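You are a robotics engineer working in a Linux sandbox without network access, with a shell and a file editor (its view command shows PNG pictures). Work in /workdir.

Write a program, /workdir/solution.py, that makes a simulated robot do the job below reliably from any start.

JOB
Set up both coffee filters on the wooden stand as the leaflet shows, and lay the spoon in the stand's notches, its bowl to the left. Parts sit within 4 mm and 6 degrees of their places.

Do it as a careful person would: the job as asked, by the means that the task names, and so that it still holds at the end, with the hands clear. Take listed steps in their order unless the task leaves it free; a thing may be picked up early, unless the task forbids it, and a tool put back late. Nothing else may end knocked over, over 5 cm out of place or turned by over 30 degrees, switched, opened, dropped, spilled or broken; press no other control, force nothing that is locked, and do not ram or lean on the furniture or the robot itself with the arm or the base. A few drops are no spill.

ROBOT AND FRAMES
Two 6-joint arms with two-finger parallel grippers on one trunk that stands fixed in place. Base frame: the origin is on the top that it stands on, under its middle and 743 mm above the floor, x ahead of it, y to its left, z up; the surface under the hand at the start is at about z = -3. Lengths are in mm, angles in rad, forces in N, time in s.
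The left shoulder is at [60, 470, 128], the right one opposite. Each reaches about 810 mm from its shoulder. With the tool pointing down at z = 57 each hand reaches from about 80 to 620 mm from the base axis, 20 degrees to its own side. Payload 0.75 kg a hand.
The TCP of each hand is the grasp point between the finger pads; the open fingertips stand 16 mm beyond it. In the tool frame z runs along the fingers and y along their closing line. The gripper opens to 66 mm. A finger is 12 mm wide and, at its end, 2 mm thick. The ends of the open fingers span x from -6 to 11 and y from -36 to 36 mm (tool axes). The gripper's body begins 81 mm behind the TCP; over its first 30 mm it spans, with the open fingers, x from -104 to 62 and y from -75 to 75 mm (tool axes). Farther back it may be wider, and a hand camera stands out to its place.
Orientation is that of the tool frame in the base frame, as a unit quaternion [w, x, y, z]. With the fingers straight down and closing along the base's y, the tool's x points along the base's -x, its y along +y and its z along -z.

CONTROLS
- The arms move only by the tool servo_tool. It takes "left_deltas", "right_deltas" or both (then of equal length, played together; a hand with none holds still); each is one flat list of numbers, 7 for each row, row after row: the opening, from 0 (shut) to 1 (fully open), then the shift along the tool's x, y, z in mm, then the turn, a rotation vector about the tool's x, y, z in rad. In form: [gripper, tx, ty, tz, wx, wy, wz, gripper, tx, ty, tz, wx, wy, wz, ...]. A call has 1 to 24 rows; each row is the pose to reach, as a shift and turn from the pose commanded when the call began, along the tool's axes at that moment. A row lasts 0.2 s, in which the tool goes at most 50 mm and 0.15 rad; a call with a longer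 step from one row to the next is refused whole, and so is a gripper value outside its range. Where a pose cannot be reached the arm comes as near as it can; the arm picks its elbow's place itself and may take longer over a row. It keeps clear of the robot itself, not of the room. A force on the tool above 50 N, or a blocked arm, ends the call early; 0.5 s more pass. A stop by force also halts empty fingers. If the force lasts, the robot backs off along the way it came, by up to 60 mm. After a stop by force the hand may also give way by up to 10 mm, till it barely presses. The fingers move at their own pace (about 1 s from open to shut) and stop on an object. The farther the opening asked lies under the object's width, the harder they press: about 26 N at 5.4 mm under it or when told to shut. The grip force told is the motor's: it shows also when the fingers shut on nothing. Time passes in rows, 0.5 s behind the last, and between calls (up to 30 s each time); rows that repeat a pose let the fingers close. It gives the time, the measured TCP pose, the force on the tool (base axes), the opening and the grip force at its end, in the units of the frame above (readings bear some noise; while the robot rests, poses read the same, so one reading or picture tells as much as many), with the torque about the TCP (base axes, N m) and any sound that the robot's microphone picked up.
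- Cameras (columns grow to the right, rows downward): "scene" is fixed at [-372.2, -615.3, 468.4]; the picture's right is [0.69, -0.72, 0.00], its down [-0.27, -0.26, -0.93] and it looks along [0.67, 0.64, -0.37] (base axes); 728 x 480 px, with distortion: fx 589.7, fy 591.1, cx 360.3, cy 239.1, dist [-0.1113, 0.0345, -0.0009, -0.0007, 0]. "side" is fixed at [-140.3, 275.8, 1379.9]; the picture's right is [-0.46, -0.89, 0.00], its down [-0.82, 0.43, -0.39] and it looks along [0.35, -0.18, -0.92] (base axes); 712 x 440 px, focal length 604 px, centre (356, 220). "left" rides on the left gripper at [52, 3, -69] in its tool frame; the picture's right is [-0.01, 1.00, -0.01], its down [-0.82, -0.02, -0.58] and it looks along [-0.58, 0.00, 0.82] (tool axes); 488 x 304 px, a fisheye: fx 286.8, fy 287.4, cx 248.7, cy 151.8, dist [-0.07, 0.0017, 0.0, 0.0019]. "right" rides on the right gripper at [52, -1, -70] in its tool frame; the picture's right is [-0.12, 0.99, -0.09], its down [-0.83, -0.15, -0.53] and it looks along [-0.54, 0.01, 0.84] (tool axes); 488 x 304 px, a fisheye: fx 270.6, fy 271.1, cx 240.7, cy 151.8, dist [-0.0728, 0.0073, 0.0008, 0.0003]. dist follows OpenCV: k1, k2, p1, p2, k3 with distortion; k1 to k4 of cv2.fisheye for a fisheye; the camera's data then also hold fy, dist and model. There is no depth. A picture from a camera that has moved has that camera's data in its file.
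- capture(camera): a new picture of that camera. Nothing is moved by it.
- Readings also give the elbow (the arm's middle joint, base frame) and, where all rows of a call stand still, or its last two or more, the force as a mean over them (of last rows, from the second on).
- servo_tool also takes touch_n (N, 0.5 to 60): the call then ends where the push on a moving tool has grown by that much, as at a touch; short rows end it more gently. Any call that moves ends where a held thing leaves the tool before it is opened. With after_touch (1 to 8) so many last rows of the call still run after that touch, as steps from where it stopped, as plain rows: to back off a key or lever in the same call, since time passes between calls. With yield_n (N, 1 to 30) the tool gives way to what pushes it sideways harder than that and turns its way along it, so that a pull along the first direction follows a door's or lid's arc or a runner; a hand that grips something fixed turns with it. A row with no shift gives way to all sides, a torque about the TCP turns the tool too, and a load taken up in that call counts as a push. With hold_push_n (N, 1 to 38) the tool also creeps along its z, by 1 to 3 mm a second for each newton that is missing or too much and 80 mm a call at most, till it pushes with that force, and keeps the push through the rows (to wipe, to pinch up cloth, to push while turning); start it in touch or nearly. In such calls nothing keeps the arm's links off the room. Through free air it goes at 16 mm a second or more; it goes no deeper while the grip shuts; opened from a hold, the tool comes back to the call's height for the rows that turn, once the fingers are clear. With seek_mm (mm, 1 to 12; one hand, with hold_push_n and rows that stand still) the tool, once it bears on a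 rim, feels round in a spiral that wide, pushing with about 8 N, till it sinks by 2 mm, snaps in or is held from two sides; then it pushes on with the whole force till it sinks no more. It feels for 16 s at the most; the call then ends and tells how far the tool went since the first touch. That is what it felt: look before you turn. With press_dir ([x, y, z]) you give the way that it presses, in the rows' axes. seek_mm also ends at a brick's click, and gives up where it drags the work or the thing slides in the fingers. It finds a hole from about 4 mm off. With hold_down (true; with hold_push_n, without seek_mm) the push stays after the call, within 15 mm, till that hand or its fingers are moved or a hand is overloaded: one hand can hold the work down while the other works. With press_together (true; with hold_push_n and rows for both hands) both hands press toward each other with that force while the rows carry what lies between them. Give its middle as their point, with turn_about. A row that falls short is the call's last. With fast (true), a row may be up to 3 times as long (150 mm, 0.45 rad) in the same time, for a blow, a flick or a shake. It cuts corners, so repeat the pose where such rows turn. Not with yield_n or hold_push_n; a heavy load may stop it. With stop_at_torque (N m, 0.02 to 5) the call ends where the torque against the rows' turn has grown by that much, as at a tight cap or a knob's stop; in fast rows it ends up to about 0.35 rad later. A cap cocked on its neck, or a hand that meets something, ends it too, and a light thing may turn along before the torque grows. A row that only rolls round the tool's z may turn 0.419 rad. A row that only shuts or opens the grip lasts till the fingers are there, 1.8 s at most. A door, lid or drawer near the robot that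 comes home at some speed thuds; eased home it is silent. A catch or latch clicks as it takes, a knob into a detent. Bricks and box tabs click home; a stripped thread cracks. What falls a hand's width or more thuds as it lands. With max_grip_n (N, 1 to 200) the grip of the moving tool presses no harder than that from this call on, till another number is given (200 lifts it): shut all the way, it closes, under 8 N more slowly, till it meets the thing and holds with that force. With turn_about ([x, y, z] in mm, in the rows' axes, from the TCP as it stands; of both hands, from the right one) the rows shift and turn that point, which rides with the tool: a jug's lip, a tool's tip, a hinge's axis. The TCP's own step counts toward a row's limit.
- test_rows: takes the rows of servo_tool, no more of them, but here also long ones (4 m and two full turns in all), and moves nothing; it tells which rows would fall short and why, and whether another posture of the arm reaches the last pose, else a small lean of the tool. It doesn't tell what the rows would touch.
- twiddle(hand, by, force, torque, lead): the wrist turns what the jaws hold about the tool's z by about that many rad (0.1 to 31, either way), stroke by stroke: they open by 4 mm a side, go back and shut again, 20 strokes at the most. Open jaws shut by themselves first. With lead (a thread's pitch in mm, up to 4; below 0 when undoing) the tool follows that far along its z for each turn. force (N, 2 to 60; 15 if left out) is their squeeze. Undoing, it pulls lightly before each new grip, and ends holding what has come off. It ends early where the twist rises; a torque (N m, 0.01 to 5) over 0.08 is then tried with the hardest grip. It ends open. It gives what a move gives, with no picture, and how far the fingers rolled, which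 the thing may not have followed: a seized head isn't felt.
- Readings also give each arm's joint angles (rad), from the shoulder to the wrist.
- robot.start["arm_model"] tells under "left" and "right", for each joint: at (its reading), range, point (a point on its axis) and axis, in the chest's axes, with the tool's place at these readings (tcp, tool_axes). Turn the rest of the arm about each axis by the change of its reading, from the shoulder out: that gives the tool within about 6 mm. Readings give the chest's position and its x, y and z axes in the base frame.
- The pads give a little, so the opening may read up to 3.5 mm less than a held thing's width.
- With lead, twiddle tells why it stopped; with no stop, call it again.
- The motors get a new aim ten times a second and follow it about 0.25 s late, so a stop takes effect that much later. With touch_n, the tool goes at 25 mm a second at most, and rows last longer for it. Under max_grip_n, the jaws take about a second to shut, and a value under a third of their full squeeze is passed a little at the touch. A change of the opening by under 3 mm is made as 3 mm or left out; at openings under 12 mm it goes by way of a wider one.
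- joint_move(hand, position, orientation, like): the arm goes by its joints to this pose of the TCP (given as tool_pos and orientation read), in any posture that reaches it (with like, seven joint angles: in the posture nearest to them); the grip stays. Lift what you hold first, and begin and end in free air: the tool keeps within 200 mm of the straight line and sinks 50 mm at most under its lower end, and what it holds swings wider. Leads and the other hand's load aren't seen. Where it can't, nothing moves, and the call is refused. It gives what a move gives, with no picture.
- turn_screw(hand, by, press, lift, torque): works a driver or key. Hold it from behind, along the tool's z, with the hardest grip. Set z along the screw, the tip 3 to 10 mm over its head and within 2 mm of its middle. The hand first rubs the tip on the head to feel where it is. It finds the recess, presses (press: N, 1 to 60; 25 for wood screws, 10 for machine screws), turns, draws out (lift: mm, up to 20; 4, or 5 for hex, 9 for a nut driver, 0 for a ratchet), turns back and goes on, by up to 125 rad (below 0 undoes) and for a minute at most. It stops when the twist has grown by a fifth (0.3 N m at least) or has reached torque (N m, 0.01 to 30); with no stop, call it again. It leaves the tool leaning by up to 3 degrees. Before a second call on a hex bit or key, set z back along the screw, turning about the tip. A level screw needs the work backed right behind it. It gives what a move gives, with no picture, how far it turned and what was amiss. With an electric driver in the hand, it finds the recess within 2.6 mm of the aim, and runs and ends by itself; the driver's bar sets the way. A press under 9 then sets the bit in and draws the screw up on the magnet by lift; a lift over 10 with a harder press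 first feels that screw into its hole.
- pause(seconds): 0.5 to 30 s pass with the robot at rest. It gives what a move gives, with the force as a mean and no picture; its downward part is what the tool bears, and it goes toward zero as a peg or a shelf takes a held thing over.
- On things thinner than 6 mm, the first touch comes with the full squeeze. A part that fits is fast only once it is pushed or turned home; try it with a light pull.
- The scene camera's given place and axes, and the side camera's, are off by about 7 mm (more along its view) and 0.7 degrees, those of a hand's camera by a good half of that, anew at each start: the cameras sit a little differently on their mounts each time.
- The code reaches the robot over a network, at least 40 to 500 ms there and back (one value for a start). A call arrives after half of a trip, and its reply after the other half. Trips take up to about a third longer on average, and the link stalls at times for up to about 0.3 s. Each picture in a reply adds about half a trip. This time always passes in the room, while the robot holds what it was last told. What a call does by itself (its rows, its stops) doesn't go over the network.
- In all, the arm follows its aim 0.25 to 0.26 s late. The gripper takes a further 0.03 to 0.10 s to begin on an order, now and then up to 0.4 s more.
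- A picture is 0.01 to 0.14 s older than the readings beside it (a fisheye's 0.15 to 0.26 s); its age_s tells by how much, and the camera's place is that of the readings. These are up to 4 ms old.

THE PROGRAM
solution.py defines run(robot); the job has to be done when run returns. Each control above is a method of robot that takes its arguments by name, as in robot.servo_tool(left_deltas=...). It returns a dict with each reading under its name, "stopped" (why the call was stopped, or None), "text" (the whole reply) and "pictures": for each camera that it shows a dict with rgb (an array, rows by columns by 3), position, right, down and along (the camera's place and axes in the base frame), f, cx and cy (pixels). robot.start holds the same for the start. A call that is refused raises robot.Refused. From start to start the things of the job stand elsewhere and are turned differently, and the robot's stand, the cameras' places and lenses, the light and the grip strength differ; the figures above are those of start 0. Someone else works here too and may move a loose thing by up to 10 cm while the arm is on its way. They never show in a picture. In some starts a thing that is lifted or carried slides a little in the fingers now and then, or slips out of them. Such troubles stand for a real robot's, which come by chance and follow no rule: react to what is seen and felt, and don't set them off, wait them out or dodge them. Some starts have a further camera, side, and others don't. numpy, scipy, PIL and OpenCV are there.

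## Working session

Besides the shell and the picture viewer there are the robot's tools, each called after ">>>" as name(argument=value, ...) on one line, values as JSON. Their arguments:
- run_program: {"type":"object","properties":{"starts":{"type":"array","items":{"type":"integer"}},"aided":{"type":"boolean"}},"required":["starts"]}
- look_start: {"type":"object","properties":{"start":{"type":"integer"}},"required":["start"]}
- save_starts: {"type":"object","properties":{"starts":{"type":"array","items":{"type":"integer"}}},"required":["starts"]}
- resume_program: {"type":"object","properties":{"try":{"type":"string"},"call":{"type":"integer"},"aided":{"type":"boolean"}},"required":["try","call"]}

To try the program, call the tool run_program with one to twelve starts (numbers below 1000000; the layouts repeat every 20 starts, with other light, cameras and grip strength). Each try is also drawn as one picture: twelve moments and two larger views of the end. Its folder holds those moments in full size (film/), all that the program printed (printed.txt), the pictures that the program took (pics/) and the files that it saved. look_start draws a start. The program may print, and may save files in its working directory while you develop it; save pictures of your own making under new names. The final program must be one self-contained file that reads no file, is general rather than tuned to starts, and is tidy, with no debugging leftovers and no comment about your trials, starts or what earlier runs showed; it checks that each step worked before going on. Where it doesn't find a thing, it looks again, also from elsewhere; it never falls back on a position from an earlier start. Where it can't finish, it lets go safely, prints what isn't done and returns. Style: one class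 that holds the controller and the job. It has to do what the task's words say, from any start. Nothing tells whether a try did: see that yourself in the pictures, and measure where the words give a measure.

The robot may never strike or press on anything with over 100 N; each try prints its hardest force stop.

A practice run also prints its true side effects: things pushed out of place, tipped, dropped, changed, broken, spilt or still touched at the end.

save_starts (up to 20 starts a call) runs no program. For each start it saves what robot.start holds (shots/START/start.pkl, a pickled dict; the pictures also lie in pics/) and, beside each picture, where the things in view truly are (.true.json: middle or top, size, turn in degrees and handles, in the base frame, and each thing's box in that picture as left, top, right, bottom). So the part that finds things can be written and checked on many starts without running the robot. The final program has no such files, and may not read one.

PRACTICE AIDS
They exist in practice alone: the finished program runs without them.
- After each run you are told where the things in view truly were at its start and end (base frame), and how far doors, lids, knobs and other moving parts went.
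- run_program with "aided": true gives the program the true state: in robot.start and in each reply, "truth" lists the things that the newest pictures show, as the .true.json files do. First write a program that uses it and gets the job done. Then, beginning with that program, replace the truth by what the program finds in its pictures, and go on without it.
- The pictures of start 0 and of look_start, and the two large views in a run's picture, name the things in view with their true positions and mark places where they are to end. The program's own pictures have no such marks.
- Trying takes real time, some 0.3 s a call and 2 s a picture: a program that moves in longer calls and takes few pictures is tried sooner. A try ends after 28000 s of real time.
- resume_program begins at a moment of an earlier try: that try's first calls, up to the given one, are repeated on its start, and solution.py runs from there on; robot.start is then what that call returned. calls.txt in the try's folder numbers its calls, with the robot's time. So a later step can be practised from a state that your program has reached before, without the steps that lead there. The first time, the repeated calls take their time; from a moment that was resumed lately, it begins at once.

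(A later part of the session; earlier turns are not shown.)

```bash
cd /workdir && cat src/70_ctl.py
```

```text
class CoffeeSetter:
    """The controller of both arms and the job. A step that fails raises RuntimeError."""

    def __init__(self, robot):
        self.robot = robot
        self.arms = [make_arm(robot.start, name) for name in ("left", "right")]
        self.fixtures = [Record(kind=TRUNK, frame=np.eye(4), scale=1.0)] + [
            Record(kind=SHOULDER, frame=pose(shift=arm.points[1] * (X + Y)), scale=1.0) for arm in self.arms]
        self.stand, self.parts, self.stacks, self.overview = None, [], ([], [], []), []
        self.leeway = LEEWAY[0]

    # ------------------------------------------------------------ moving

    def send(self, arm, steps, **options):
        """Shift the joints' command by each row of steps; tell whether all were played."""
        before, done = arm.joints, np.zeros(6)
        for first in range(0, len(steps), 20):
            chunk = steps[first:first + 20]
            deltas = inv(forward(arm, before + arm.lead + done)[0]) @ forward(arm, before + arm.lead + chunk)[0]
            rows = np.c_[np.full(len(chunk), arm.opening / FULL_OPENING), deltas[:, :3, 3], turn_of(deltas)]
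            reply = self.robot.servo_tool(**{arm.name + "_deltas": rows.ravel().tolist()}, **options)
            arm.joints = backward(arm, read_tool(reply, arm.name),
                                  np.array(reply[arm.name + "_joint angles"])[MOVING_JOINTS])[0]
            arm.width, done = reply[arm.name + "_gripper_width"], chunk[-1]
            if reply["stopped"]:
                arm.lead = np.zeros(6)
                return False
        arm.lead = np.clip(arm.lead + done - (arm.joints - before), -JOINT_PLAY, JOINT_PLAY)
        return True

    def follow(self, arm, path):
        """Run along joint waypoints, leading each joint by its friction."""
        lead, steps = arm.lead, [np.zeros(6)]
        for previous, joints in zip([arm.joints, *path], path):
            lead = np.clip(lead + 3 * (joints - previous), -JOINT_PLAY, JOINT_PLAY)
            steps.append(joints - arm.joints + lead - arm.lead)
        finished = self.send(arm, np.array(steps[1:] + steps[-1:]))
        if finished:
            arm.lead = lead
        return finished

    def travel(self, arm, goal):
        """Move through free air to a tool pose."""
        points, arm.parked = hand_points(max(arm.width, arm.opening)), False
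        if arm.load:
            points = np.r_[points, transform(inv(arm.hold), arm.load.scale * arm.load.kind.hull)]
        for _ in range(3):
            legs = plan_route(arm, goal, points, self.things(arm.load))
            if self.follow(arm, np.vstack([timed(arm, leg, 25 if arm.load else 40) for leg in legs])):
                return
            if arm.load:
                self.check_hold(arm)
        raise RuntimeError(f"the {arm.name} arm is held up")

    def nudge(self, arm, step, point, aside):
        """Play a small step of the joints, while the wrist takes a point of the tool part of the way aside."""
        tool, jacobian = forward(arm, arm.joints + arm.errors[:6])
        levers = jacobian[3:, 3:5] + np.cross(jacobian[:3, 3:5].T, tool[:3, :3] @ point).T
        wrist = np.linalg.solve(levers[:2], 0.7 * aside / max(1, norm(aside) / 1.5))
        return self.send(arm, np.tile(step + np.r_[0, 0, 0, wrist, 0], (2, 1)))

    def creep(self, arm, point, target, within=0.6):
        """Bring a point of the tool to the target, in steps so small that friction cannot throw it off."""
        stalls, left = 0, -np.inf
        for count in range(45):
            error = target - place_of(arm, point)
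            rise = 0 if -1.5 < error[2] < 3 else np.clip(error[2], -2.5, 2.5)
            pressing = rise < 0 and error[2] < left + 0.5 and arm.lead[1] >= JOINT_PLAY[1]
            stalls, left = (stalls + 1) * pressing, error[2]
            if stalls > min(abs(left), 6) or (not rise and norm(error[:2]) < within + 0.015 * count):
                break
            jacobian = forward(arm, arm.joints + arm.errors[:6])[1]
            step = np.linalg.solve(jacobian, np.r_[0, 0, 0, rise * Z])
            step /= max(1, abs(jacobian[5, 2:] @ step[2:]) / 2.5)
            if not self.nudge(arm, step, point, error[:2]) and arm.load:
                return False
        return norm(error / (2, 2, 5)) < 1

    def land(self, arm, point, place):
        """Lower a point of the tool onto the place by the shoulder alone, while it is on course."""
        lowest, stalls = np.inf, 0
        for count in range(40):
            here = place_of(arm, point)
            height = here[2] - place[2]
            if height < lowest - 0.7:
                lowest, stalls = height, 0
            if height < 1.2 or stalls > min(height, 6):
                return
            aside = (gate(arm, place, height) - here)[:2]
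            on_course = norm(aside) < 0.7 + 0.03 * count
            stalls += int(on_course and arm.lead[1] >= JOINT_PLAY[1])
            if not self.nudge(arm, swing(arm, -2.5 * on_course), point, aside):
                return

    def lift(self, arm, rise):
        """Go straight up; by the shoulder alone where that comes to the same."""
        top = moved(tool_at(arm, arm.joints), rise * Z)
        for _ in range(3):
            tool = tool_at(arm, arm.joints)
            if top[2, 3] - tool[2, 3] < 8:
                return
            if abs(unit(tool[:3, 3] - arm.points[1])[2]) < 0.17:
                leg = np.linspace(arm.joints, arm.joints + swing(arm, top[2, 3] - tool[2, 3]), 25)
            else:
                leg = sweep(arm, tool, top)
            self.follow(arm, timed(arm, leg, 5))

    def grip(self, arm, opening, force=18):
        arm.opening = opening
        self.send(arm, np.zeros((3, 6)), max_grip_n=force)

    def station(self, arm, angle, distance, height, twist, pitch):
        mirror = -arm.side * DEG
        return from_polar(arm, [angle * mirror, distance, height, twist * mirror, 0, pitch * DEG])

    def make_way(self, working=None):
        """Park the arms, but for the working one."""
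        for arm in self.arms:
            if arm is not working and not arm.parked:
                rest = to_polar(arm, self.station(arm, *PARKING))
                if arm.load:
                    rest[3:] = to_polar(arm, tool_at(arm, arm.joints))[3:]
                self.travel(arm, from_polar(arm, rest))
                arm.parked = True

    # ------------------------------------------------------------ seeing

    def things(self, without=None):
        return [thing for thing in [self.stand] + self.parts + self.fixtures if thing and thing is not without]

    def look(self, arm):
        self.send(arm, np.zeros((3, 6)))
        arm.view = make_view(arm, self.robot.capture(camera=arm.name)["pictures"][arm.name])
        return arm.view

    def look_from(self, arm, tool):
        self.make_way(arm)
        arm.opening = FULL_OPENING
        self.travel(arm, tool)
        return self.look(arm)

    def look_at(self, arm, thing, like=None, unlike=()):
        like = tool_at(arm, arm.joints) if like is None else like
        return self.look_from(arm, viewpoint(arm, thing, self.things(thing), like, unlike))

    def look_over(self, earlier, twist=0.0):
        """New views from where earlier ones were taken, as far as the way is free."""
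        views = []
        for view in sorted((view for view in earlier if not view.arm.load), key=lambda view: view.arm.parked):
            with suppress(RuntimeError):
                views.append(changed(self.look_from(view.arm, view.tool @ pose(twist * Z)), repeats=view))
        return views

    def measure(self, thing, views, spread):
        """The thing as the views show it, behind the things that may hide it."""
        hiders = [other for other in [self.stand] + self.parts if other is not thing and other.kind is not GLASS]
        views = [changed(view, hiders=hiders) for view in views]
        near = pin_down([thing], views, spread)
        if near.likeness > PLAIN:
            return near
        far = pin_down(tilts(thing, 15) if thing.kind.round else [thing], views, 2 * spread)
        return far if far.likeness > min(near.likeness + 0.2, 0.86) else near

    def inspect(self, thing):
        """The thing as two close looks from the nearer free arm show it."""
        arm = min((arm for arm in self.arms if not arm.load),
                  key=lambda arm: norm(middle_of(thing) - arm.points[1]) + 100 * arm.parked)
        views = [self.look_at(arm, thing)]
        views.append(self.look_at(arm, thing, unlike=views))
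        return self.measure(thing, views, doubt(0, 3, 4, 1) if thing.kind is STAND else doubt(3, 3, 2, 2))

    def survey(self):
        """Photograph the table, calibrate the arms and find the things."""
        for arm in self.arms:
            drawn_in = to_polar(arm, tool_at(arm, arm.joints))
            drawn_in[1:3] = PARKING[1:3]
            self.travel(arm, from_polar(arm, drawn_in))
        for arm in self.arms:
            views = [self.look_from(arm, self.station(arm, *station)) for station in SURVEY]
            fit_mount(arm, views)
            self.overview += views
        points = calibrate(self.arms, self.overview)
        self.locate_stand(find_stand(self.overview))
        leaflet = find_leaflet(self.overview, points, self.stand)
        room = pose(bearing(leaflet.frame[:3, 0]) * Z, leaflet.frame[:3, 3])
        self.fixtures += [leaflet, Record(kind=ROOM, frame=room, scale=1.0)]
        self.locate_parts(self.overview)
        self.fixtures += [changed(part, kind=SPOON_REST) for part in self.parts if part.kind is SPOON]

    def locate_stand(self, seen):
        """Take the stand to be where it was seen, or else look for it; what is set up goes with it."""
        if seen.likeness < (LIKE if any(self.stacks) else PLAIN):
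            seen = max(seen, find_stand(self.look_over(self.overview, 0.3)), key=lambda stand: stand.likeness)
        if seen.likeness < FAINT:
            raise RuntimeError("the stand is not to be seen")
        self.stand = self.stand or seen
        motion = seen.frame @ inv(self.stand.frame)
        for thing in chain([self.stand], *self.stacks):
            thing.frame = motion @ thing.frame

    def locate_parts(self, views):
        """Find the missing parts in the views, or else on their seats, on their sides or in new views."""
        for least, twist in ((LIKE, 0), (0.65, 0.3), (FAIR, -0.3)):
            if twist and self.missing():
                views = self.look_over(self.overview, twist)
            self.consider(find_parts(self.missing(), views, self.stand, self.parts, self.fixtures), least)
            for sort, side in self.due():
                if self.stacks[side] and not self.is_covered(side):
                    self.admit(Record(kind=sort, frame=self.seat(sort, side), scale=self.stand.scale), LIKE)
            for sort in (GLASS, CUP):
                if sort in self.missing() and any(view.repeats for view in views):
                    self.consider(find_lying(sort, views, self.stand, self.fixtures), FAIR)

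    def consider(self, candidates, least):
        """Admit the candidates that lie apart; those that the survey shows clearly need no close look."""
        surveying = not self.parts
        for part in candidates:
            if part.kind in self.missing() and is_apart(part, self.parts):
                if surveying and part.likeness > LIKE:
                    self.parts.append(part)
                else:
                    self.admit(part, least)

    def admit(self, part, least):
        """Count a missing part as found if close looks bear it out."""
        with suppress(RuntimeError):
            if part.kind in self.missing() and (seen := self.inspect(part)).likeness > least:
                self.parts.append(seen)

    def missing(self):
        return [sort for sort in STACK + [SPOON]
                for _ in range(1 + sort.round - sum(part.kind is sort for part in self.parts))]

    def lose(self, thing):
        """Look round for a thing that is not where it should be, and end the step."""
        self.parts = [part for part in self.parts if part is not thing]
        if thing is not self.stand:
            fallen = changed(thing, frame=pose(shift=thing.frame[:3, 3] * (X + Y)))
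            self.locate_parts(self.look_over(views_of(fallen, self.overview, 5)))
        raise RuntimeError(f"the {thing.kind.name} was not where it should be")

    def confirm(self, thing, views):
        """Make sure that a thing is still where it was, and sharpen its place."""
        seen = self.measure(thing, views, doubt(3 if thing.kind.round else 0.7 * (thing.kind is SPOON), 3, 3, 1))
        if agreement(seen, views[-1:])[0] < (PLAIN if thing.kind is STAND else FAINT) * thing.kind.clarity:
            self.lose(thing)
        thing.frame = seen.frame

    def check_hold(self, arm):
        """See how the load lies in the fingers."""
        load, view = arm.load, self.look(arm)
        load.frame = view.tool @ inv(arm.hold)
        seen = self.measure(load, [view], doubt(3, 3, 2, 2))
        if seen.likeness < FAINT if load.kind is PLATE else arm.width < load.kind.width / 2:
            self.let_go(arm, load)
            self.lose(load)
        if seen.likeness > FAINT and load.kind not in SLIGHT:
            load.frame, arm.hold = seen.frame, inv(seen.frame) @ view.tool

    def check_stand(self, view, stack):
        """Have the free arm look at the stand, unless the view shows it or the stack in its place."""
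        for thing in [self.stand] + stack:
            seen = self.measure(thing, [view], doubt(0, 1, 3, 0.3))
            if seen.likeness > 0.3 and norm(middle_of(seen) - middle_of(thing)) < 4.5:
                return
        self.locate_stand(self.inspect(self.stand))

    # ------------------------------------------------------------ handling

    def pick(self, arm, thing, hold):
        """Take the thing and lift it."""
        views = [self.look_at(arm, thing, thing.frame @ hold)]
        self.confirm(thing, views)
        arm.opening = open_width(thing)
        self.travel(arm, moved(thing.frame @ hold, (grip_depth(thing) + HOVER) * Z))
        self.confirm(thing, views + [self.look(arm)])
        target = transform(thing.frame @ hold, FINGERTIP[None])[0]
        if all(self.creep(arm, FINGERTIP, target + height * Z, 0.8) for height in (grip_depth(thing) + 5, 0.5)):
            self.grip(arm, 0, 40 if thing.kind is STAND or is_lying(thing) else 18)
        if abs(arm.width + 0.5 - thing.scale * thing.kind.width) > 4:
            arm.misses.append(thing.frame @ hold)
            self.let_go(arm, thing)
            raise RuntimeError(f"the fingers missed the {thing.kind.name}")
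        tool = tool_at(arm, arm.joints)
        arm.load, arm.origin = thing, tool
        arm.hold = inv(clamped(thing, tool) if thing.kind in SLIGHT else thing.frame) @ tool
        self.lift(arm, 25)
        self.check_hold(arm)

    def hover(self, arm, seat, height):
        """Hold the load level over the seat; give the pose in which it is to come down."""
        load = arm.load
        for _ in range(3):
            (goal,), (cost,) = place_options(arm, load, arm.hold[None], seat, self.things(load))
            if np.isinf(cost):
                raise RuntimeError(f"the {load.kind.name} cannot be set down as it is held")
            off = inv(moved(goal, height * Z)) @ tool_at(arm, arm.joints) @ inv(arm.hold)
            if norm(off[:3, 3] / (4, 4, 14)) < 1 and norm(turn_of(off) / (2.5, 2.5, 4)) < DEG:
                break
            self.make_way(arm)
            self.travel(arm, moved(goal @ arm.hold, height * Z))
            self.check_hold(arm)
        return goal

    def lower(self, arm, seat):
        """Bring the load down on the seat as far as it goes; give its pose on the seat."""
        load, sink = arm.load, arm.load.kind.sink
        goal = self.hover(arm, seat, sink + HOVER)
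        foot, place = inv(arm.hold)[:3, 3], goal[:3, 3]
        if all(self.creep(arm, foot, gate(arm, place, depth + 6)) for depth in sorted({sink, min(sink, 10)})[::-1]):
            self.land(arm, foot, place)
        self.check_hold(arm)
        return inv(goal) @ load.frame

    def place(self, arm, seat):
        """Set the load down in the middle of the seat."""
        load, sink = arm.load, arm.load.kind.sink
        highest = 10 if load.kind in SLIGHT else 4.2  # allows for a slide in the fingers that is not seen
        for leeway in (1.4, 1.9, 2.4, 3.0):
            off = self.lower(arm, seat)
            if norm(off[:2, 3]) < leeway and off[2, 3] < highest and tilt_of(off) < 7 * DEG:
                return self.let_go(arm, load)
            self.lift(arm, sink + HOVER)
        raise RuntimeError(f"the {load.kind.name} does not go down into its seat")

    def let_go(self, arm, thing):
        """Stop pressing, open the fingers and draw them up off the thing."""
        self.send(arm, np.tile(-(JOINT_PLAY / 2 + arm.lead) * SHOULDER_JOINT, (2, 1)))
        arm.load = None
        self.grip(arm, release_width(thing))
        self.lift(arm, grip_depth(thing) + 24)

    # ------------------------------------------------------------ the job

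    def open_steps(self):
        """What is left to do, in the leaflet's order, as a sort of part and its stack."""
        steps = [*product(STACK, (0, 1)), (SPOON, 2)]
        return [(sort, side) for sort, side in steps if all(part.kind is not sort for part in self.stacks[side])]

    def due(self):
        steps = self.open_steps()
        return [(sort, side) for sort, side in steps if sort is steps[0][0]]

    def loose(self):
        return [part for part in self.parts if all(part is not other for other in chain(*self.stacks))]

    def is_covered(self, side):
        """Whether a part that does not yet count as set up lies on the stack."""
        return not is_apart(self.stacks[side][-1], self.loose())

    def seat(self, sort, side):
        """Where a part belongs: in the notches, or on the stack over a recess."""
        if sort is SPOON:
            return self.stand.frame @ pose(shift=self.stand.scale * NOTCHES)
        height = sort.rests + sum(part.kind.rests for part in self.stacks[side])
        return self.stand.frame @ pose(shift=self.stand.scale * (RECESSES[side] + height * Z))

    def aim(self, sort, side):
        """The seat, shifted toward the part beneath as far as it takes to go in."""
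        seat = self.seat(sort, side)
        for part in [part for part in self.stacks[side] if part.kind is not DISC][-1:]:
            aside = (middle_of(part) - seat[:3, 3]) * (X + Y)
            seat = moved(seat, aside - unit(aside) * min(norm(aside) / 2, 0.8))
        return seat

    def face_stand(self):
        """Turn the stand round, so that its notches are in front as on the leaflet."""
        for nearer in (36, 24, 12, 0):  # as far as there is room, its recesses stay as near as they are
            turned = changed(self.stand, frame=self.stand.frame @ pose(np.pi * Z, nearer * Y))
            if all(gap_to([turned], hull_of(part)) > 24 for part in self.parts):
                break
        move = plan_move(self.arms, self.stand, turned.frame, self.things(self.stand))
        self.pick(move.arm, self.stand, move.hold)
        self.hover(move.arm, move.seat, 100)
        self.place(move.arm, move.seat)
        self.stand.frame = move.seat
        self.locate_stand(self.inspect(self.stand))

    def next_move(self):
        """The best way to set up one more part, leaving a good way for its twin."""
        sort = self.due()[0][0]
        if sort in self.missing():
            self.locate_parts(self.look_over(self.overview))
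        loose = [part for part in self.loose() if part.kind is sort]
        pairings = [[changed(plan_move(self.arms, part, self.seat(sort, side), self.things(part), self.leeway), side=side)
                     for part, (_, side) in zip(loose, order)] for order in permutations(self.due())]
        moves = min(pairings, key=lambda moves: sum(min(move.cost, 1000) for move in moves))
        if not any(np.isfinite(move.cost) for move in moves):
            raise RuntimeError(f"no {sort.name} can be brought to its place")
        return min(moves, key=lambda move: move.cost)

    def set_up(self, move):
        """Bring a part to its seat."""
        arm, part = move.arm, move.part
        if arm:
            self.pick(arm, part, move.hold)
            self.hover(arm, self.aim(part.kind, move.side), part.kind.sink + HOVER)
            self.check_stand(arm.view, self.stacks[move.side])
            self.place(arm, self.aim(part.kind, move.side))
            part.frame = self.aim(part.kind, move.side)
        self.verify(part, move.side, self.leeway)
        self.leeway = LEEWAY[0]

    def verify(self, part, side, leeway):
        """Count a part as set up if it is seen to sit on its seat."""
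        seen = self.inspect(part)
        if seen.likeness < FAINT:
            self.lose(part)
        part.frame = seen.frame
        if not sits(part, self.seat(part.kind, side), leeway):
            raise RuntimeError(f"the {part.kind.name} does not sit right")
        self.stacks[side].append(part)

    def put_back(self):
        """Set down what a hand holds where it was taken; that grasp has not worked."""
        for arm in (arm for arm in self.arms if arm.load):
            arm.misses.append(arm.origin)
            self.make_way(arm)
            self.travel(arm, moved(arm.origin, (arm.load.kind.sink + HOVER) * Z))
            self.creep(arm, FINGERTIP, transform(arm.origin, FINGERTIP[None])[0])
            arm.load.frame = arm.origin @ inv(arm.hold)
            self.let_go(arm, arm.load)

    def review(self):
        """See that the stand and the top of each stack are still as they were left."""
        self.locate_stand(self.inspect(self.stand))
        for side, stack in enumerate(self.stacks):
            if stack and not self.is_covered(side):
                inside = [stack.pop()] if stack[-1].kind is DISC else []
                self.verify(stack.pop(), side, min(self.leeway + 0.6, LEEWAY[1]))
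                stack += inside

    def work(self):
        """Go on with the job from wherever it stands."""
        self.put_back()
        if all(thing.kind is not ROOM for thing in self.fixtures):
            self.survey()
        self.review()
        if self.stand.frame[0, 1] < 0 and not any(self.stacks):
            self.face_stand()
        while self.due():
            move = self.next_move()
            self.set_up(move)
            if move.part.kind is DISC and self.due()[0][0] is LID:  # the fingers may have pushed a cup
                self.review()
        self.review()

    def persist(self, stage, patience):
        """Take a stage up anew after each trouble, until that has led no further so many times."""
        fewest, failures = np.inf, 0
        while failures < patience:
            try:
                return stage()
            except (RuntimeError, ValueError, self.robot.Refused) as trouble:
                print(f"Trouble: {trouble}.")
                if isinstance(trouble, ValueError): raise  #DEV
            left = len(self.open_steps())
            fewest, failures = min(fewest, left), 1 + failures * (left >= fewest)
            self.leeway = np.interp(failures, (1, 5), LEEWAY)

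    def run(self):
        """Do the job, and leave the hands empty and clear."""
        self.persist(self.work, 7)
        self.persist(self.put_back, 2)
        self.persist(self.make_way, 2)
        for sort, side in self.open_steps():
            print(f"Not done: the {sort.name} {('on the left', 'on the right', 'in the notches')[side]}.")


def run(robot):
    CoffeeSetter(robot).run()
```

```bash
cd /workdir && cat src/10_head.py src/20_geo.py src/30_fit.py
```

```text
"""Set up two drip coffee filters and their spoon on the wooden stand.

The arms first photograph the table and calibrate themselves from those pictures.
Every thing is then found, grasped, set down and checked by fitting its known edges
to pictures of the hand cameras. Lengths are in mm, angles in rad, poses are 4 x 4.
"""
from contextlib import suppress
from functools import cache
from itertools import chain, combinations, permutations, product
from types import SimpleNamespace as Record

import cv2
import numpy as np
from numpy.linalg import inv, norm
from scipy import fft, ndimage, sparse
from scipy.sparse.csgraph import connected_components
from scipy.spatial.transform import Rotation

DEG = np.pi / 180
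X, Y, Z = np.eye(3)

# The robot.
MOVING_JOINTS = [0, 1, 3, 4, 5, 6]
SHOULDER_JOINT = np.eye(6)[1]
JOINT_PLAY = np.array([0.12, 0.75, 0.5, 0.17, 0.27, 0.3]) * DEG  # lag by friction, each way
TOOL_DOWN = np.diag([-1.0, 1.0, -1.0, 1.0])
FINGERTIP = np.array([3.0, 0.0, 16.0])
# Cuts through a finger: z, x from, x to, and y from, y to counted from the pad's end.
FINGER = np.array([[16, -1.8, 7.8, 0, 2.3], [6, -6.3, 9.7, 1.4, 7], [-4, -10.8, 11.6, 2.8, 11.7],
                   [-14, -15.3, 13.4, 4.2, 16.3], [-25, -20.2, 15.5, 5.8, 21.5],
                   [-31, -23, 18, 6, 24], [-38, -27, 23, 6.5, 26], [-46, -30, 27, 7, 28],
                   [-58, -26, 24, 7, 28], [-75, -24, 20, 7, 30]])
# The rest of the hand, as boxes in the tool's frame: rail, two cameras, wrist.
HAND = [((-32, 25), (-75, 75), (-99, -75)), ((30, 62), (-14, 14), (-92, -68)),
        ((-104, -32), (-25, 25), (-135, -95)), ((-35, 35), (-35, 35), (-230, -110))]
FULL_OPENING = 66.0
# Expected errors of an arm: joint zeros, base turn and shift, camera turn and shift.
ARM_SPREAD = np.r_[np.array([1.3, 0.2, 0.25, 3, 2.2, 2.5]) * DEG,
                   [0.15 * DEG] * 3, [1.6] * 3, [0.2 * DEG] * 3, [0.2] * 3]
VIEW_SPREAD = np.r_[[0.04 * DEG] * 3, [0.2] * 3]  # of one picture's camera pose
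PIXEL = 1 / 280  # the angle that a pixel spans
# Survey poses: bearing, distance, height, twist and pitch, for the right arm, in degrees and mm.
SURVEY = [(55, 440, 260, -20, 0), (65, 440, 230, -60, 0), (65, 440, 250, -85, 15),
          (20, 380, 280, -60, -15), (20, 340, 280, -60, 12), (10, 340, 280, -60, 12),
          (60, 220, 280, -30, 12), (35, 320, 220, 0, -15), (30, 220, 280, 30, 12),
          (0, 280, 280, 60, 12), (80, 220, 280, 120, 25), (60, 280, 280, 120, 25),
          (60, 340, 280, 90, 25), (60, 400, 280, 60, 0), (60, 280, 280, 60, 12), (45, 280, 280, 30, 12)]
PARKING = (0, 280, 280, 30, 0)

# The things, at their usual size.
RECESSES = np.array([[-56.0, 18, 10], [56, 18, 10]])
NOTCHES = np.array([25, -47, 17.5])
# The part of the table that is searched: its corner, the size of a cell and the cells each way.
MAP_CORNER, MAP_CELL, MAP_SIZE = np.array([-130.0, -640]), 2.0, (400, 640)
BOARD = 9.5  # thickness of the board under the stand
TALL = 50.0  # a part above this height can only lie on another one
PLAIN = 0.8  # likeness beyond which no better match is looked for
LIKE = 0.72  # least likeness at which a thing counts as found
FAIR = 0.58  # the same, if nothing better is to be seen
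FAINT = 0.48  # least likeness at which a thing counts as still being where it is expected
LEEWAY = 2.2, 3.5  # how far a part may lie aside: what is aimed for, and what is put up with
HOVER = 22.0  # how far over a thing free travel ends


# ---------------------------------------------------------------- poses and kinematics

def pose(turn=(0, 0, 0), shift=(0, 0, 0)):
    """Poses from rotation vectors and positions."""
    turn, shift = np.broadcast_arrays(np.asarray(turn, float), np.asarray(shift, float))
    result = np.tile(np.eye(4), turn.shape[:-1] + (1, 1))
    matrices = Rotation.from_rotvec(turn.reshape(-1, 3).copy()).as_matrix()
    result[..., :3, :3] = matrices.reshape(turn.shape + (3,))
    result[..., :3, 3] = shift
    return result


def turn_of(poses):
    """Rotation vectors of poses."""
    vectors = Rotation.from_matrix(poses[..., :3, :3].reshape(-1, 3, 3)).as_rotvec()
    return vectors.reshape(poses.shape[:-2] + (3,))


def moved(poses, shift):
    """Poses shifted along the base's axes."""
    return pose(shift=shift) @ poses


def about(point, motion):
    """The motion, with its turn made about the point."""
    return pose(shift=point) @ motion @ pose(shift=-np.asarray(point))


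def transform(poses, points):
    return points @ np.swapaxes(poses[..., :3, :3], -1, -2) + poses[..., None, :3, 3]


def unit(vectors):
    return vectors / np.maximum(norm(vectors, axis=-1, keepdims=True), 1e-12)


def wrap(angle):
    return (angle + np.pi) % (2 * np.pi) - np.pi


def bearing(vectors):
    return np.arctan2(vectors[..., 1], vectors[..., 0])


def tilt_of(frame):
    return np.arccos(np.clip(frame[2, 2], -1, 1))


def forward(arm, joints):
    """Tool poses of the nominal arm, and how they turn and shift with each joint."""
    turns = pose(arm.axes * (joints - arm.at)[..., None])
    links = about(arm.points, turns)
    frame, axes, points = np.tile(np.eye(4), joints.shape[:-1] + (1, 1)), [], []
    for j in range(6):
        axes.append(frame[..., :3, :3] @ arm.axes[j])
        points.append(frame[..., :3, :3] @ arm.points[j] + frame[..., :3, 3])
        frame = frame @ links[..., j, :, :]
    tool, axes, points = frame @ arm.tool, np.stack(axes, -2), np.stack(points, -2)
    twists = np.concatenate([axes, np.cross(axes, tool[..., None, :3, 3] - points)], -1)
    return tool, np.swapaxes(twists, -1, -2)


def backward(arm, tools, guess):
    """Joint angles of the nominal arm for tool poses, and which of them were found."""
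    joints = np.array(np.broadcast_to(guess, tools.shape[:-2] + (6,)))
    weight = np.array([200.0, 200, 200, 1, 1, 1])
    for _ in range(20):
        reached, jacobian = forward(arm, joints)
        error = weight * np.concatenate([turn_of(tools @ inv(reached)),
                                         (tools - reached)[..., :3, 3]], -1)
        found = np.abs(error).max(-1) < 0.02
        if found.all():
            break
        rows = np.swapaxes(jacobian, -1, -2) * weight
        normal = rows @ np.swapaxes(rows, -1, -2) + 10 * np.eye(6)
        step = np.linalg.solve(normal, rows @ error[..., None])[..., 0]
        joints += step / np.maximum(1, 2 * np.abs(step).max(-1, keepdims=True))
    return joints, found


def base_error(arm):
    return about(arm.points[0], pose(arm.errors[6:9], arm.errors[9:12]))


def tool_at(arm, joints):
    """Where the tool truly is at these joint readings."""
    return base_error(arm) @ forward(arm, joints + arm.errors[:6])[0]


def place_of(arm, point):
    """Where a point of the tool is now."""
    return transform(tool_at(arm, arm.joints), point[None])[0]


def swing(arm, rise):
    """The step of the joints that raises the tool by the shoulder alone."""
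    return SHOULDER_JOINT * rise / forward(arm, arm.joints)[1][5, 1]


def camera_on_tool(arm):
    return about(FINGERTIP, pose(arm.errors[12:15], arm.errors[15:])) @ arm.mount


def to_polar(arm, tools):
    """Tool poses as bearing and distance from the shoulder, height, twist and two leans."""
    outward = tools[..., :3, 3] - arm.points[1]
    level = tools @ TOOL_DOWN
    heading = np.arctan2(level[..., 1, 0] - level[..., 0, 1], level[..., 0, 0] + level[..., 1, 1])
    lean = turn_of(pose(-heading[..., None] * Z) @ level)
    return np.stack([bearing(outward), norm(outward[..., :2], axis=-1), tools[..., 2, 3],
                     wrap(heading - bearing(outward)), lean[..., 0], lean[..., 1]], -1)


def from_polar(arm, polar):
    angle, distance, height, twist, roll, pitch = np.moveaxis(np.asarray(polar)[..., None], -2, 0)
    place = arm.points[1] * (X + Y) + distance * (np.cos(angle) * X + np.sin(angle) * Y) + height * Z
    return pose((angle + twist) * Z, place) @ pose(roll * X + pitch * Y) @ TOOL_DOWN


def joints_for(arm, tools):
    """Joint readings that truly bring the tool to these poses, and their room to the limits."""
    nominal = inv(base_error(arm)) @ tools
    polar = to_polar(arm, nominal)
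    guess = np.tile([0, 0.2, 1.5, 0, 1.4, 0], tools.shape[:-2] + (1,))
    guess[..., 0], guess[..., 5] = -arm.side * polar[..., 0], arm.side * polar[..., 3]
    joints, found = backward(arm, nominal, guess)
    joints -= arm.errors[:6]
    room = np.minimum(joints - arm.limits[:, 0], arm.limits[:, 1] - joints).min(-1)
    return joints, np.where(found, room, -1.0)


def read_tool(reading, name):
    w, x, y, z = reading[name + "_orientation"]
    return pose(Rotation.from_quat([x, y, z, w]).as_rotvec(), reading[name + "_tool_pos"])


def read_camera(picture):
    axes = np.transpose([picture["right"], picture["down"], picture["along"]])
    return pose(Rotation.from_matrix(axes).as_rotvec(), picture["position"])


def make_arm(start, name):
    model, chest = start["arm_model"][name], np.array(start["chest position"])
    at, limits, points, axes = (np.array(model[key], float)[MOVING_JOINTS]
                                for key in ("at", "range", "point", "axis"))
    limits += [0.05, -0.05]
    limits[[2, 4], 0] = 0.5, 0.3  # keep elbow and wrist bent
    limits[2, 1] = 2.73  # and the wrist off the shoulder
    turn = Rotation.from_matrix(np.transpose(model["tool_axes"])).as_rotvec()
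    mount = inv(read_tool(start, name)) @ read_camera(start["pictures"][name])
    return Record(name=name, side=1 if name == "left" else -1, at=at, limits=limits,
                  points=points + chest, axes=unit(axes), tool=pose(turn, model["tcp"] + chest),
                  told_mount=mount, mount=mount,
                  errors=np.zeros(len(ARM_SPREAD)), joints=at.copy(), lead=np.zeros(6),
                  opening=FULL_OPENING, width=start[name + "_gripper_width"],
                  load=None, hold=None, origin=None, view=None, window=None, parked=False, misses=[])


# ---------------------------------------------------------------- hand cameras

def distortion(lens, angle):
    return 1 + sum(k * angle ** (2 * n + 2) for n, k in enumerate(lens.dist))


def project(lens, camera, points):
    """Pixels of points, given in the same frame as the camera's pose."""
    local = (points - camera[:3, 3]) @ camera[:3, :3]
    angle = np.minimum(np.arctan2(norm(local[..., :2], axis=-1), local[..., 2]), 1.5)
    return unit(local[..., :2]) * (angle * distortion(lens, angle))[..., None] * lens.focal + lens.centre


def sight_lines(lens, pixels):
    """Unit vectors in the camera's frame through the pixels."""
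    flat = (pixels - lens.centre) / lens.focal
    angle = radius = norm(flat, axis=-1, keepdims=True)
    for _ in range(8):
        angle = radius / distortion(lens, angle)
    return np.concatenate([unit(flat) * np.sin(angle), np.cos(angle)], -1)


def sample(image, pixels, mode=cv2.INTER_LINEAR):
    """The image at a two-dimensional array of pixels; zero outside."""
    return cv2.remap(image, pixels.astype(np.float32), None, mode)


def finger_corners(width):
    """Corners of the cuts through both fingers, as finger x cut x corner x 3."""
    return np.array([[[(x, side * (width / 2 + 0.15 + y), z) for x in (x0, x1) for y in (y0, y1)]
                      for z, x0, x1, y0, y1 in FINGER] for side in (-1, 1)])


def free_pixels(view):
    """The part of a picture that the fingers and the lens's rim leave free."""
    rows, columns = view.tone.shape[:2]
    free = np.zeros((rows, columns), np.uint8)
    cv2.circle(free, (columns // 2, rows // 2), int(0.53 * columns), 1, -1)
    for finger in project(view.lens, camera_on_tool(view.arm), finger_corners(view.width)):
        for cuts in zip(finger, finger[1:]):
            cv2.fillConvexPoly(free, cv2.convexHull(np.vstack(cuts).round().astype(np.int32)), 0)
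    return cv2.erode(free, np.ones((9, 9)), borderValue=0)


def edge_field(tone):
    """Each pixel's edge direction as a doubled angle, of length 1 on clear edges and 0 on none."""
    smooth = cv2.GaussianBlur(tone, (0, 0), 0.6)
    across, down = (cv2.Scharr(smooth, -1, *order, scale=1 / 32) for order in ((1, 0), (0, 1)))
    strength = (across ** 2 + down ** 2).sum(2) + 0.015 ** 2
    return np.dstack([(down ** 2 - across ** 2).sum(2), -2 * (across * down).sum(2)]) / strength[..., None]


def doubled(directions):
    x, y = directions[..., 0], directions[..., 1]
    return np.stack([x * x - y * y, 2 * x * y], -1)


def make_view(arm, picture):
    lens = Record(focal=np.array([picture["f"], picture["fy"]]), dist=picture["dist"],
                  centre=np.array([picture["cx"], picture["cy"]]))
    view = Record(arm=arm, lens=lens, width=arm.width, hiders=[], repeats=None, rgb=picture["rgb"],
                  tone=np.sqrt(picture["rgb"].astype(np.float32) / 255),
                  joints=backward(arm, read_camera(picture) @ inv(arm.told_mount), arm.joints)[0])
    mask_view(view)
    place_view(view)
    return view


def mask_view(view):
    view.free = free_pixels(view)
    view.field = edge_field(view.tone) * view.free[..., None]


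def place_view(view):
    view.tool = tool_at(view.arm, view.joints)
    view.camera = view.tool @ camera_on_tool(view.arm)


HEADINGS = pose(np.arange(0, 360, 15)[:, None] * DEG * Z)


# ---------------------------------------------------------------- shapes of the things
# A shape gives the edges that an eye sees, as rows of a point and a direction in the
# thing's own frame. That frame lies in the middle of the thing's underside.

def line(start, end, count, trim=0.1):
    start, end = np.array(start, float), np.array(end, float)
    share = np.linspace(trim, 1 - trim, count)[:, None]
    return np.c_[start + share * (end - start), np.tile(unit(end - start), (count, 1))]


def ring(eye, radius, height, count=48, facing=0, outside=None, inside=None):
    """A level circle: all of it, its near or far half, or what shows past another circle."""
    angle = np.arange(count) * 2 * np.pi / count
    outward = np.c_[np.cos(angle), np.sin(angle), 0 * angle]
    points = radius * outward + height * Z
    sight = unit(eye - points)
    seen = facing * (sight * outward).sum(1) >= 0.02 * bool(facing)
    for other, sign in ((outside, 1), (inside, -1)):
        if other:
            passing = points + sight * (other[1] - height) / np.maximum(sight[:, 2:], 0.01)
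            seen &= sign * (norm(passing[:, :2], axis=1) - other[0]) > 1
    return np.c_[points, np.cross(Z, outward)][seen]


def flanks(eye, low_radius, low, high_radius, high, count):
    """The two outlines of an upright cone."""
    radius = low_radius + (high_radius - low_radius) * (eye[2] - low) / (high - low)
    if radius > 0.8 * norm(eye[:2]):
        return np.zeros((0, 6))
    angles = bearing(eye) + np.array([-1, 1]) * np.arccos(radius / norm(eye[:2]))
    return np.vstack([line(low_radius * way + low * Z, high_radius * way + high * Z, count, 0.15)
                      for way in np.c_[np.cos(angles), np.sin(angles), [0, 0]]])


def unhidden(eye, edges, boxes):
    sight = eye - edges[:, :3] + 1e-9
    seen = np.ones(len(edges), bool)
    for low, high in np.array(boxes, float):
        passing = np.stack([low + 0.15 - edges[:, :3], high - 0.15 - edges[:, :3]]) / sight
        seen &= passing.max(0).min(1) < np.maximum(passing.min(0).max(1), 0)
    return edges[seen]


def glass_shape(eye):
    return [ring(eye, 29, 72, 40), ring(eye, 26.8, 72, 40), ring(eye, 24, 0, facing=eye[2] > 0),
            flanks(eye, 24, 0, 29, 72, 10), ring(eye, 23.3, 22.7, 96, facing=eye[2] < 23),
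            ring(eye, 22.1, 9, 32, facing=eye[2] > 9)]


def plate_shape(eye):
    return [ring(eye, 41, 7.5, 96, outside=(30, 19)), ring(eye, 30, 19, 28), ring(eye, 28.3, 19, 28),
            ring(eye, 30, 8.3, 28, facing=1), ring(eye, 28.3, 9, 28, inside=(28.3, 19))]


def cup_shape(eye):
    inside = [ring(eye, 24.9, 56), ring(eye, 24.6, 19, inside=(24.9, 56))] if eye[2] > 56 else []
    return [ring(eye, 27, 55.7, facing=eye[2] < 56), ring(eye, 26.5, 0, facing=eye[2] > 0),
            flanks(eye, 26.5, 0, 26.5, 56, 10), *inside]


def disc_shape(eye):
    return [ring(eye, 22.55, 3, outside=(8, 25)), ring(eye, 5.2, 32, 24, facing=eye[2] < 32),
            ring(eye, 5.85, 20.4, 16, facing=1, outside=(4.6, 26)), flanks(eye, 6.1, 23, 6.1, 30, 3)]


def lid_shape(eye):
    return [ring(eye, 29.5, 8.8, 64, outside=(9, 21)), ring(eye, 7.75, 24, 20, facing=-1),
            ring(eye, 7.5, 12.7, 20, facing=1), flanks(eye, 7.75, 14, 7.75, 23, 3)]


def stand_shape(eye):
    edges = [line((-110, v, z), (110, v, z), 30, 0.02)
             for v, z in ((-65, 0), (-65, 10), (-22, 10), (-22, 16), (65, 16), (65, 0))]
    for u in (-110, 110):
        edges += [line((u, -65, 0), (u, 65, 0), 20), line((u, -65, 10), (u, -22, 10), 8),
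                  line((u, -22, 16), (u, 65, 16), 14)]
    boxes = [((-110, -65, 0), (110, 65, 10)), ((-110, -22, 0), (110, 65, 16))]
    for u in (-4, 54):
        boxes += [((u - 5, near, 0), (u + 5, far, top))
                  for near, far, top in ((-59, -35, 17.5), (-59, -56, 23.5), (-38, -35, 23.5))]
        for side in (-1, 1):
            edges += [line((u + 5 * side, -59, 10), (u + 5 * side, -35, 10), 6)]
            edges += [line((u - 5, 12 * side - 47, z), (u + 5, 12 * side - 47, z), 3, 0.2)
                      for z in (10, 23.5)]
    recesses = [circle + np.r_[middle, 0, 0, 0] for middle in RECESSES * (X + Y)
                for circle in (ring(eye - middle, 26, 16, 40), ring(eye - middle, 26, 10, 40, inside=(24.5, 16)))]
    return [unhidden(eye, np.vstack(edges), boxes), *recesses]


def bar_outline(eye, start, end, half, rounding, count):
    """The two long outlines of a square bar with rounded edges that runs along x."""
    edges = []
    for side in (-1, 1):
        corner = np.zeros(3)
        for _ in range(2):
            outward = side * unit(np.cross(X, eye - start - corner))
            corner = np.sign(outward) * (half - rounding) + rounding * outward
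        edges.append(line(start + corner, end + corner, count, 0.07))
    return edges


def spoon_shape(eye):
    bowl = ring(eye, 1, 5.9, 28) * (15.3, 10.6, 1, 15.3, 10.6, 1)
    ends = [line((x, -3.5, z), (x, 3.5, z), 7, 0) for x, z in product((-39.4, 39.4), (0.4, 9.6))
            if z > 5 or unit(eye - x * X)[0] * np.sign(x) > 0.15]
    return [*bar_outline(eye, (-40, 0, 5), (40, 0, 5), 4.85, 1.3, 24), *ends,
            *bar_outline(eye, (-62, 0, 5.2), (-43, 0, 5.2), 1.3, 1.3, 6),
            np.c_[bowl[:, :3] - 79.7 * X, unit(bowl[:, 3:])]]


def leaflet_shape(eye):
    return [line((side, 0, 0), (side, 0, 300), 40, 0.03) for side in (-210, 210)]


def finger_shape(eye):
    return [line(np.multiply(start, (1, side, 1)) - FINGERTIP, np.multiply(end, (1, side, 1)) - FINGERTIP,
                 count, 1.2 / count)
            for side in (-1, 1)
            for start, end, count in (((7.8, 35.4, 16), (15.5, 54.6, -25), 16),
                                      ((7.8, 33.15, 16), (-1.8, 33.15, 16), 5),
                                      ((-1.8, 33.15, 16), (-20.2, 38.95, -25), 16))]


def tube(inner, outer, low, high):
    return 0, 0, 0, 0, inner or -outer, outer, low, high


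def block(x, y, half_length, half_width, low, high):
    rounding = min(4, half_length, half_width)
    return x, y, half_length - rounding, half_width - rounding, -rounding, rounding, low, high


def kind(name, shape, solids, **traits):
    solids = np.array(solids, float)
    angles = (np.arange(12) + 0.5) * 30 * DEG
    hull = np.array([(*(solid[:2] + np.sign(way) * solid[2:4] + way * solid[5]), z) for solid in solids
                     for way in np.c_[np.cos(angles), np.sin(angles)] for z in solid[6:]])
    return Record(name=name, shape=shape, solids=solids, hull=hull, **traits)


# middle: height of most edges; clarity: usual agreement of its edges with a picture;
# grip: where the fingertips hold it; width: how wide it is there; gape: opening to take it;
# rests: its height over the part beneath; sink: how deep it goes into that part.
STAND = kind("stand", stand_shape,
             [block(0, 0, 111, 66, 0, 10), block(0, 21.5, 111, 44, 0, 16),
              block(-4, -47, 5, 12, 0, 23.5), block(54, -47, 5, 12, 0, 23.5)],
             round=False, middle=10, clarity=0.78, grip=(-4, -47, 12), width=24, gape=34, sink=0)
GLASS = kind("glass", glass_shape, [tube(0, 26, 0, 25), tube(23.5, 27.5, 25, 50), tube(25.5, 29, 50, 72)],
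             round=True, middle=45, clarity=0.57, grip=(0, 0, 58), width=56, gape=72, rests=0, sink=6)
PLATE = kind("plate", plate_shape, [tube(0, 25, 0, 9), tube(0, 41, 6, 8.5), tube(28.3, 30, 8, 19)],
             round=True, middle=12, clarity=0.78, grip=(0, 29.2, 11.5), width=1.7, gape=24, rests=66, sink=6)
CUP = kind("cup", cup_shape, [tube(0, 26.5, 0, 19), tube(24.8, 27, 0, 56)],
           round=True, middle=45, clarity=0.73, grip=(0, 0, 42), width=53, gape=72, rests=9, sink=10)
DISC = kind("press disc", disc_shape, [tube(0, 22.5, 0, 2), tube(0, 3, 0, 19), tube(0, 6, 19, 32)],
            round=True, middle=5, clarity=0.79, grip=(0, 0, 24.5), width=12, gape=19, rests=19, sink=37)
LID = kind("lid", lid_shape, [tube(0, 23, 0, 12), tube(0, 29.5, 6, 10), tube(0, 8, 12, 25)],
           round=True, middle=10, clarity=0.87, grip=(0, 0, 16), width=16, gape=36, rests=31, sink=6)
SPOON = kind("spoon", spoon_shape,
             [block(0, 0, 40, 5, 0, 10), block(-52, 0, 14, 2, 4, 8), block(-80, 0, 15, 10, 3, 8)],
             round=False, middle=5, clarity=0.75, grip=(-8, 0, 2.5), width=10, gape=28, sink=6)
GLASS_RIM = Record(shape=lambda eye: glass_shape(eye)[:2])
LEAFLET = kind("leaflet", leaflet_shape, [block(0, 60, 212, 66, -20, 310)])
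SPOON_REST = kind("spoon rest", None, [block(0, 0, 45, 16, -13, -9), block(-29, 0, 5, 12, -13, 6),
                                       block(29, 0, 5, 12, -13, 6)])
ROOM = kind("table and wall", None, [block(0, 0, 1500, 1500, -100, -1), block(0, 300, 1500, 100, 0, 1000)])
TRUNK = kind("trunk", None, [tube(0, 66, -20, 60), tube(0, 48, 60, 110), tube(0, 32, 110, 700)])
SHOULDER = kind("shoulder", None, [block(-50, 0, 162, 110, -20, 0), tube(0, 106, 0, 16), tube(0, 80, 0, 180)])
STACK = [GLASS, PLATE, CUP, DISC, LID]
SLIGHT = [DISC, SPOON]  # too little of these shows between the fingers to be measured there


def clearance(thing, points):
    """How far the points are from the thing; below zero inside it."""
    local = transform(inv(thing.frame), points)[..., None, :] / thing.scale
    solids = thing.kind.solids
    radius = norm(np.maximum(np.abs(local[..., :2] - solids[:, :2]) - solids[:, 2:4], 0), axis=-1)
    aside = np.maximum(solids[:, 4] - radius, radius - solids[:, 5])
    above = np.maximum(solids[:, 6] - local[..., 2], local[..., 2] - solids[:, 7])
    gaps = np.hypot(np.maximum(aside, 0), np.maximum(above, 0)) + np.minimum(np.maximum(aside, above), 0)
    return gaps.min(-1) * thing.scale


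def gap_to(things, points):
    """How near each set of points comes to the things, up to 25 mm."""
    gaps = np.full(points.shape[:-1], 25.0)
    x, y, z = np.moveaxis(points, -1, 0).copy()
    for thing in things:
        hull = hull_of(thing)
        low, high = hull.min(0) - 27, hull.max(0) + 27
        near = (x > low[0]) & (x < high[0]) & (y > low[1]) & (y < high[1]) & (z < high[2])
        gaps[near] = np.minimum(gaps[near], clearance(thing, points[near]))
    return gaps.min(-1)


def hull_of(thing):
    return transform(thing.frame, thing.scale * thing.kind.hull)


def top_of(thing):
    return hull_of(thing)[:, 2].max()


def is_lying(thing):
    return tilt_of(thing.frame) > 55 * DEG


def set_on(thing, place):
    """The thing, shifted to rest on the place."""
    hull = hull_of(thing)
    return changed(thing, frame=moved(thing.frame, place - hull.min(0) - np.ptp(hull, axis=0) / 2 * (X + Y)))


def middle_of(thing):
    return thing.frame[:3, 3] + thing.frame[:3, 2] * thing.kind.middle * thing.scale


def changed(record, **changes):
    return Record(**{**vars(record), **changes})


# ---------------------------------------------------------------- fitting shapes to pictures

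def find_edges(tone, pixels, normals, reach):
    """How far along each normal the strongest edge lies, and its contrast."""
    steps = np.arange(-reach - 1, reach + 1.01, 0.25)
    track, along = pixels[:, None] + normals[:, None] * steps[:, None], normals[:, None, ::-1] * (1, -1)
    profile = sum(sample(tone, track + k * along, cv2.INTER_CUBIC) for k in (-1, 0, 1)) / 3
    slope = norm(profile[:, 6:] ** 2 - profile[:, :-6] ** 2, axis=2) / (2 * profile.mean((1, 2))[:, None] + 0.01)
    best = slope[:, 1:-1].argmax(1) + 1
    before, peak, after = (slope[np.arange(len(best)), best + k] for k in (-1, 0, 1))
    true_peak = (peak >= before) & (peak >= after)
    between = 0.125 * (before - after) / np.minimum(before - 2 * peak + after, -1e-9)
    return steps[best + 3] + between * true_peak, peak * true_peak


def drawn_edges(view, thing):
    """The thing's edges that a view should show: points, pixels and normals in the picture."""
    eye = (inv(thing.frame) @ view.camera)[:3, 3] / thing.scale
    edges = np.vstack(thing.kind.shape(eye))
    points = transform(thing.frame, thing.scale * edges[:, :3])
    pixels, ahead = project(view.lens, view.camera,
                            np.stack([points, points + 0.1 * edges[:, 3:] @ thing.frame[:3, :3].T]))
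    seen = sample(view.free, pixels[None], cv2.INTER_NEAREST)[0] > 0
    if view.hiders:
        sight = unit(view.camera[:3, 3] - points)[:, None] * np.arange(4, 130, 4)[:, None]
        seen &= gap_to(view.hiders, points[:, None] + sight) > 0.7
    return points[seen], pixels[seen], unit(ahead - pixels)[seen, ::-1] * (1, -1)


def fit(thing, views, spread, reaches, wobble=VIEW_SPREAD):
    """The thing, moved onto its edges in the views.

    spread tells how far it may turn, shift and grow; wobble how far each camera may be off.
    """
    start, thing = thing, Record(**vars(thing))
    change = np.zeros(7)
    for reach in reaches:
        normal, pull = np.diag(1 / np.square(spread)), -change / np.square(spread)
        for view in views:
            points, pixels, normals = drawn_edges(view, thing)
            if len(points) < 12:
                continue
            offsets, contrast = find_edges(view.tone, pixels, normals, reach)
            weights = (np.minimum(contrast / 0.06, 1) / (1 + (3 * offsets / reach) ** 2) / max(0.5, reach / 3)) ** 2
            shifted = project(view.lens, view.camera, points[:, None] + 0.01 * np.eye(3))
            slopes = ((shifted - pixels[:, None]) * normals[:, None]).sum(2) / 0.01
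            levers = points - thing.frame[:3, 3]
            rows = np.c_[np.cross(levers, slopes), slopes, (levers * slopes).sum(1),
                         np.cross(points - view.camera[:3, 3], slopes), slopes, offsets]
            sums = rows.T @ (rows * weights[:, None])
            sums -= sums[:, 7:13] @ np.linalg.solve(sums[7:13, 7:13] + np.diag(1 / wobble ** 2), sums[7:13])
            normal, pull = normal + sums[:7, :7], pull + sums[:7, 13]
        change += np.linalg.solve(normal, pull)
        thing.frame = about(start.frame[:3, 3], pose(change[:3], change[3:6])) @ start.frame
        thing.scale = start.scale * (1 + change[6])
    return thing
```

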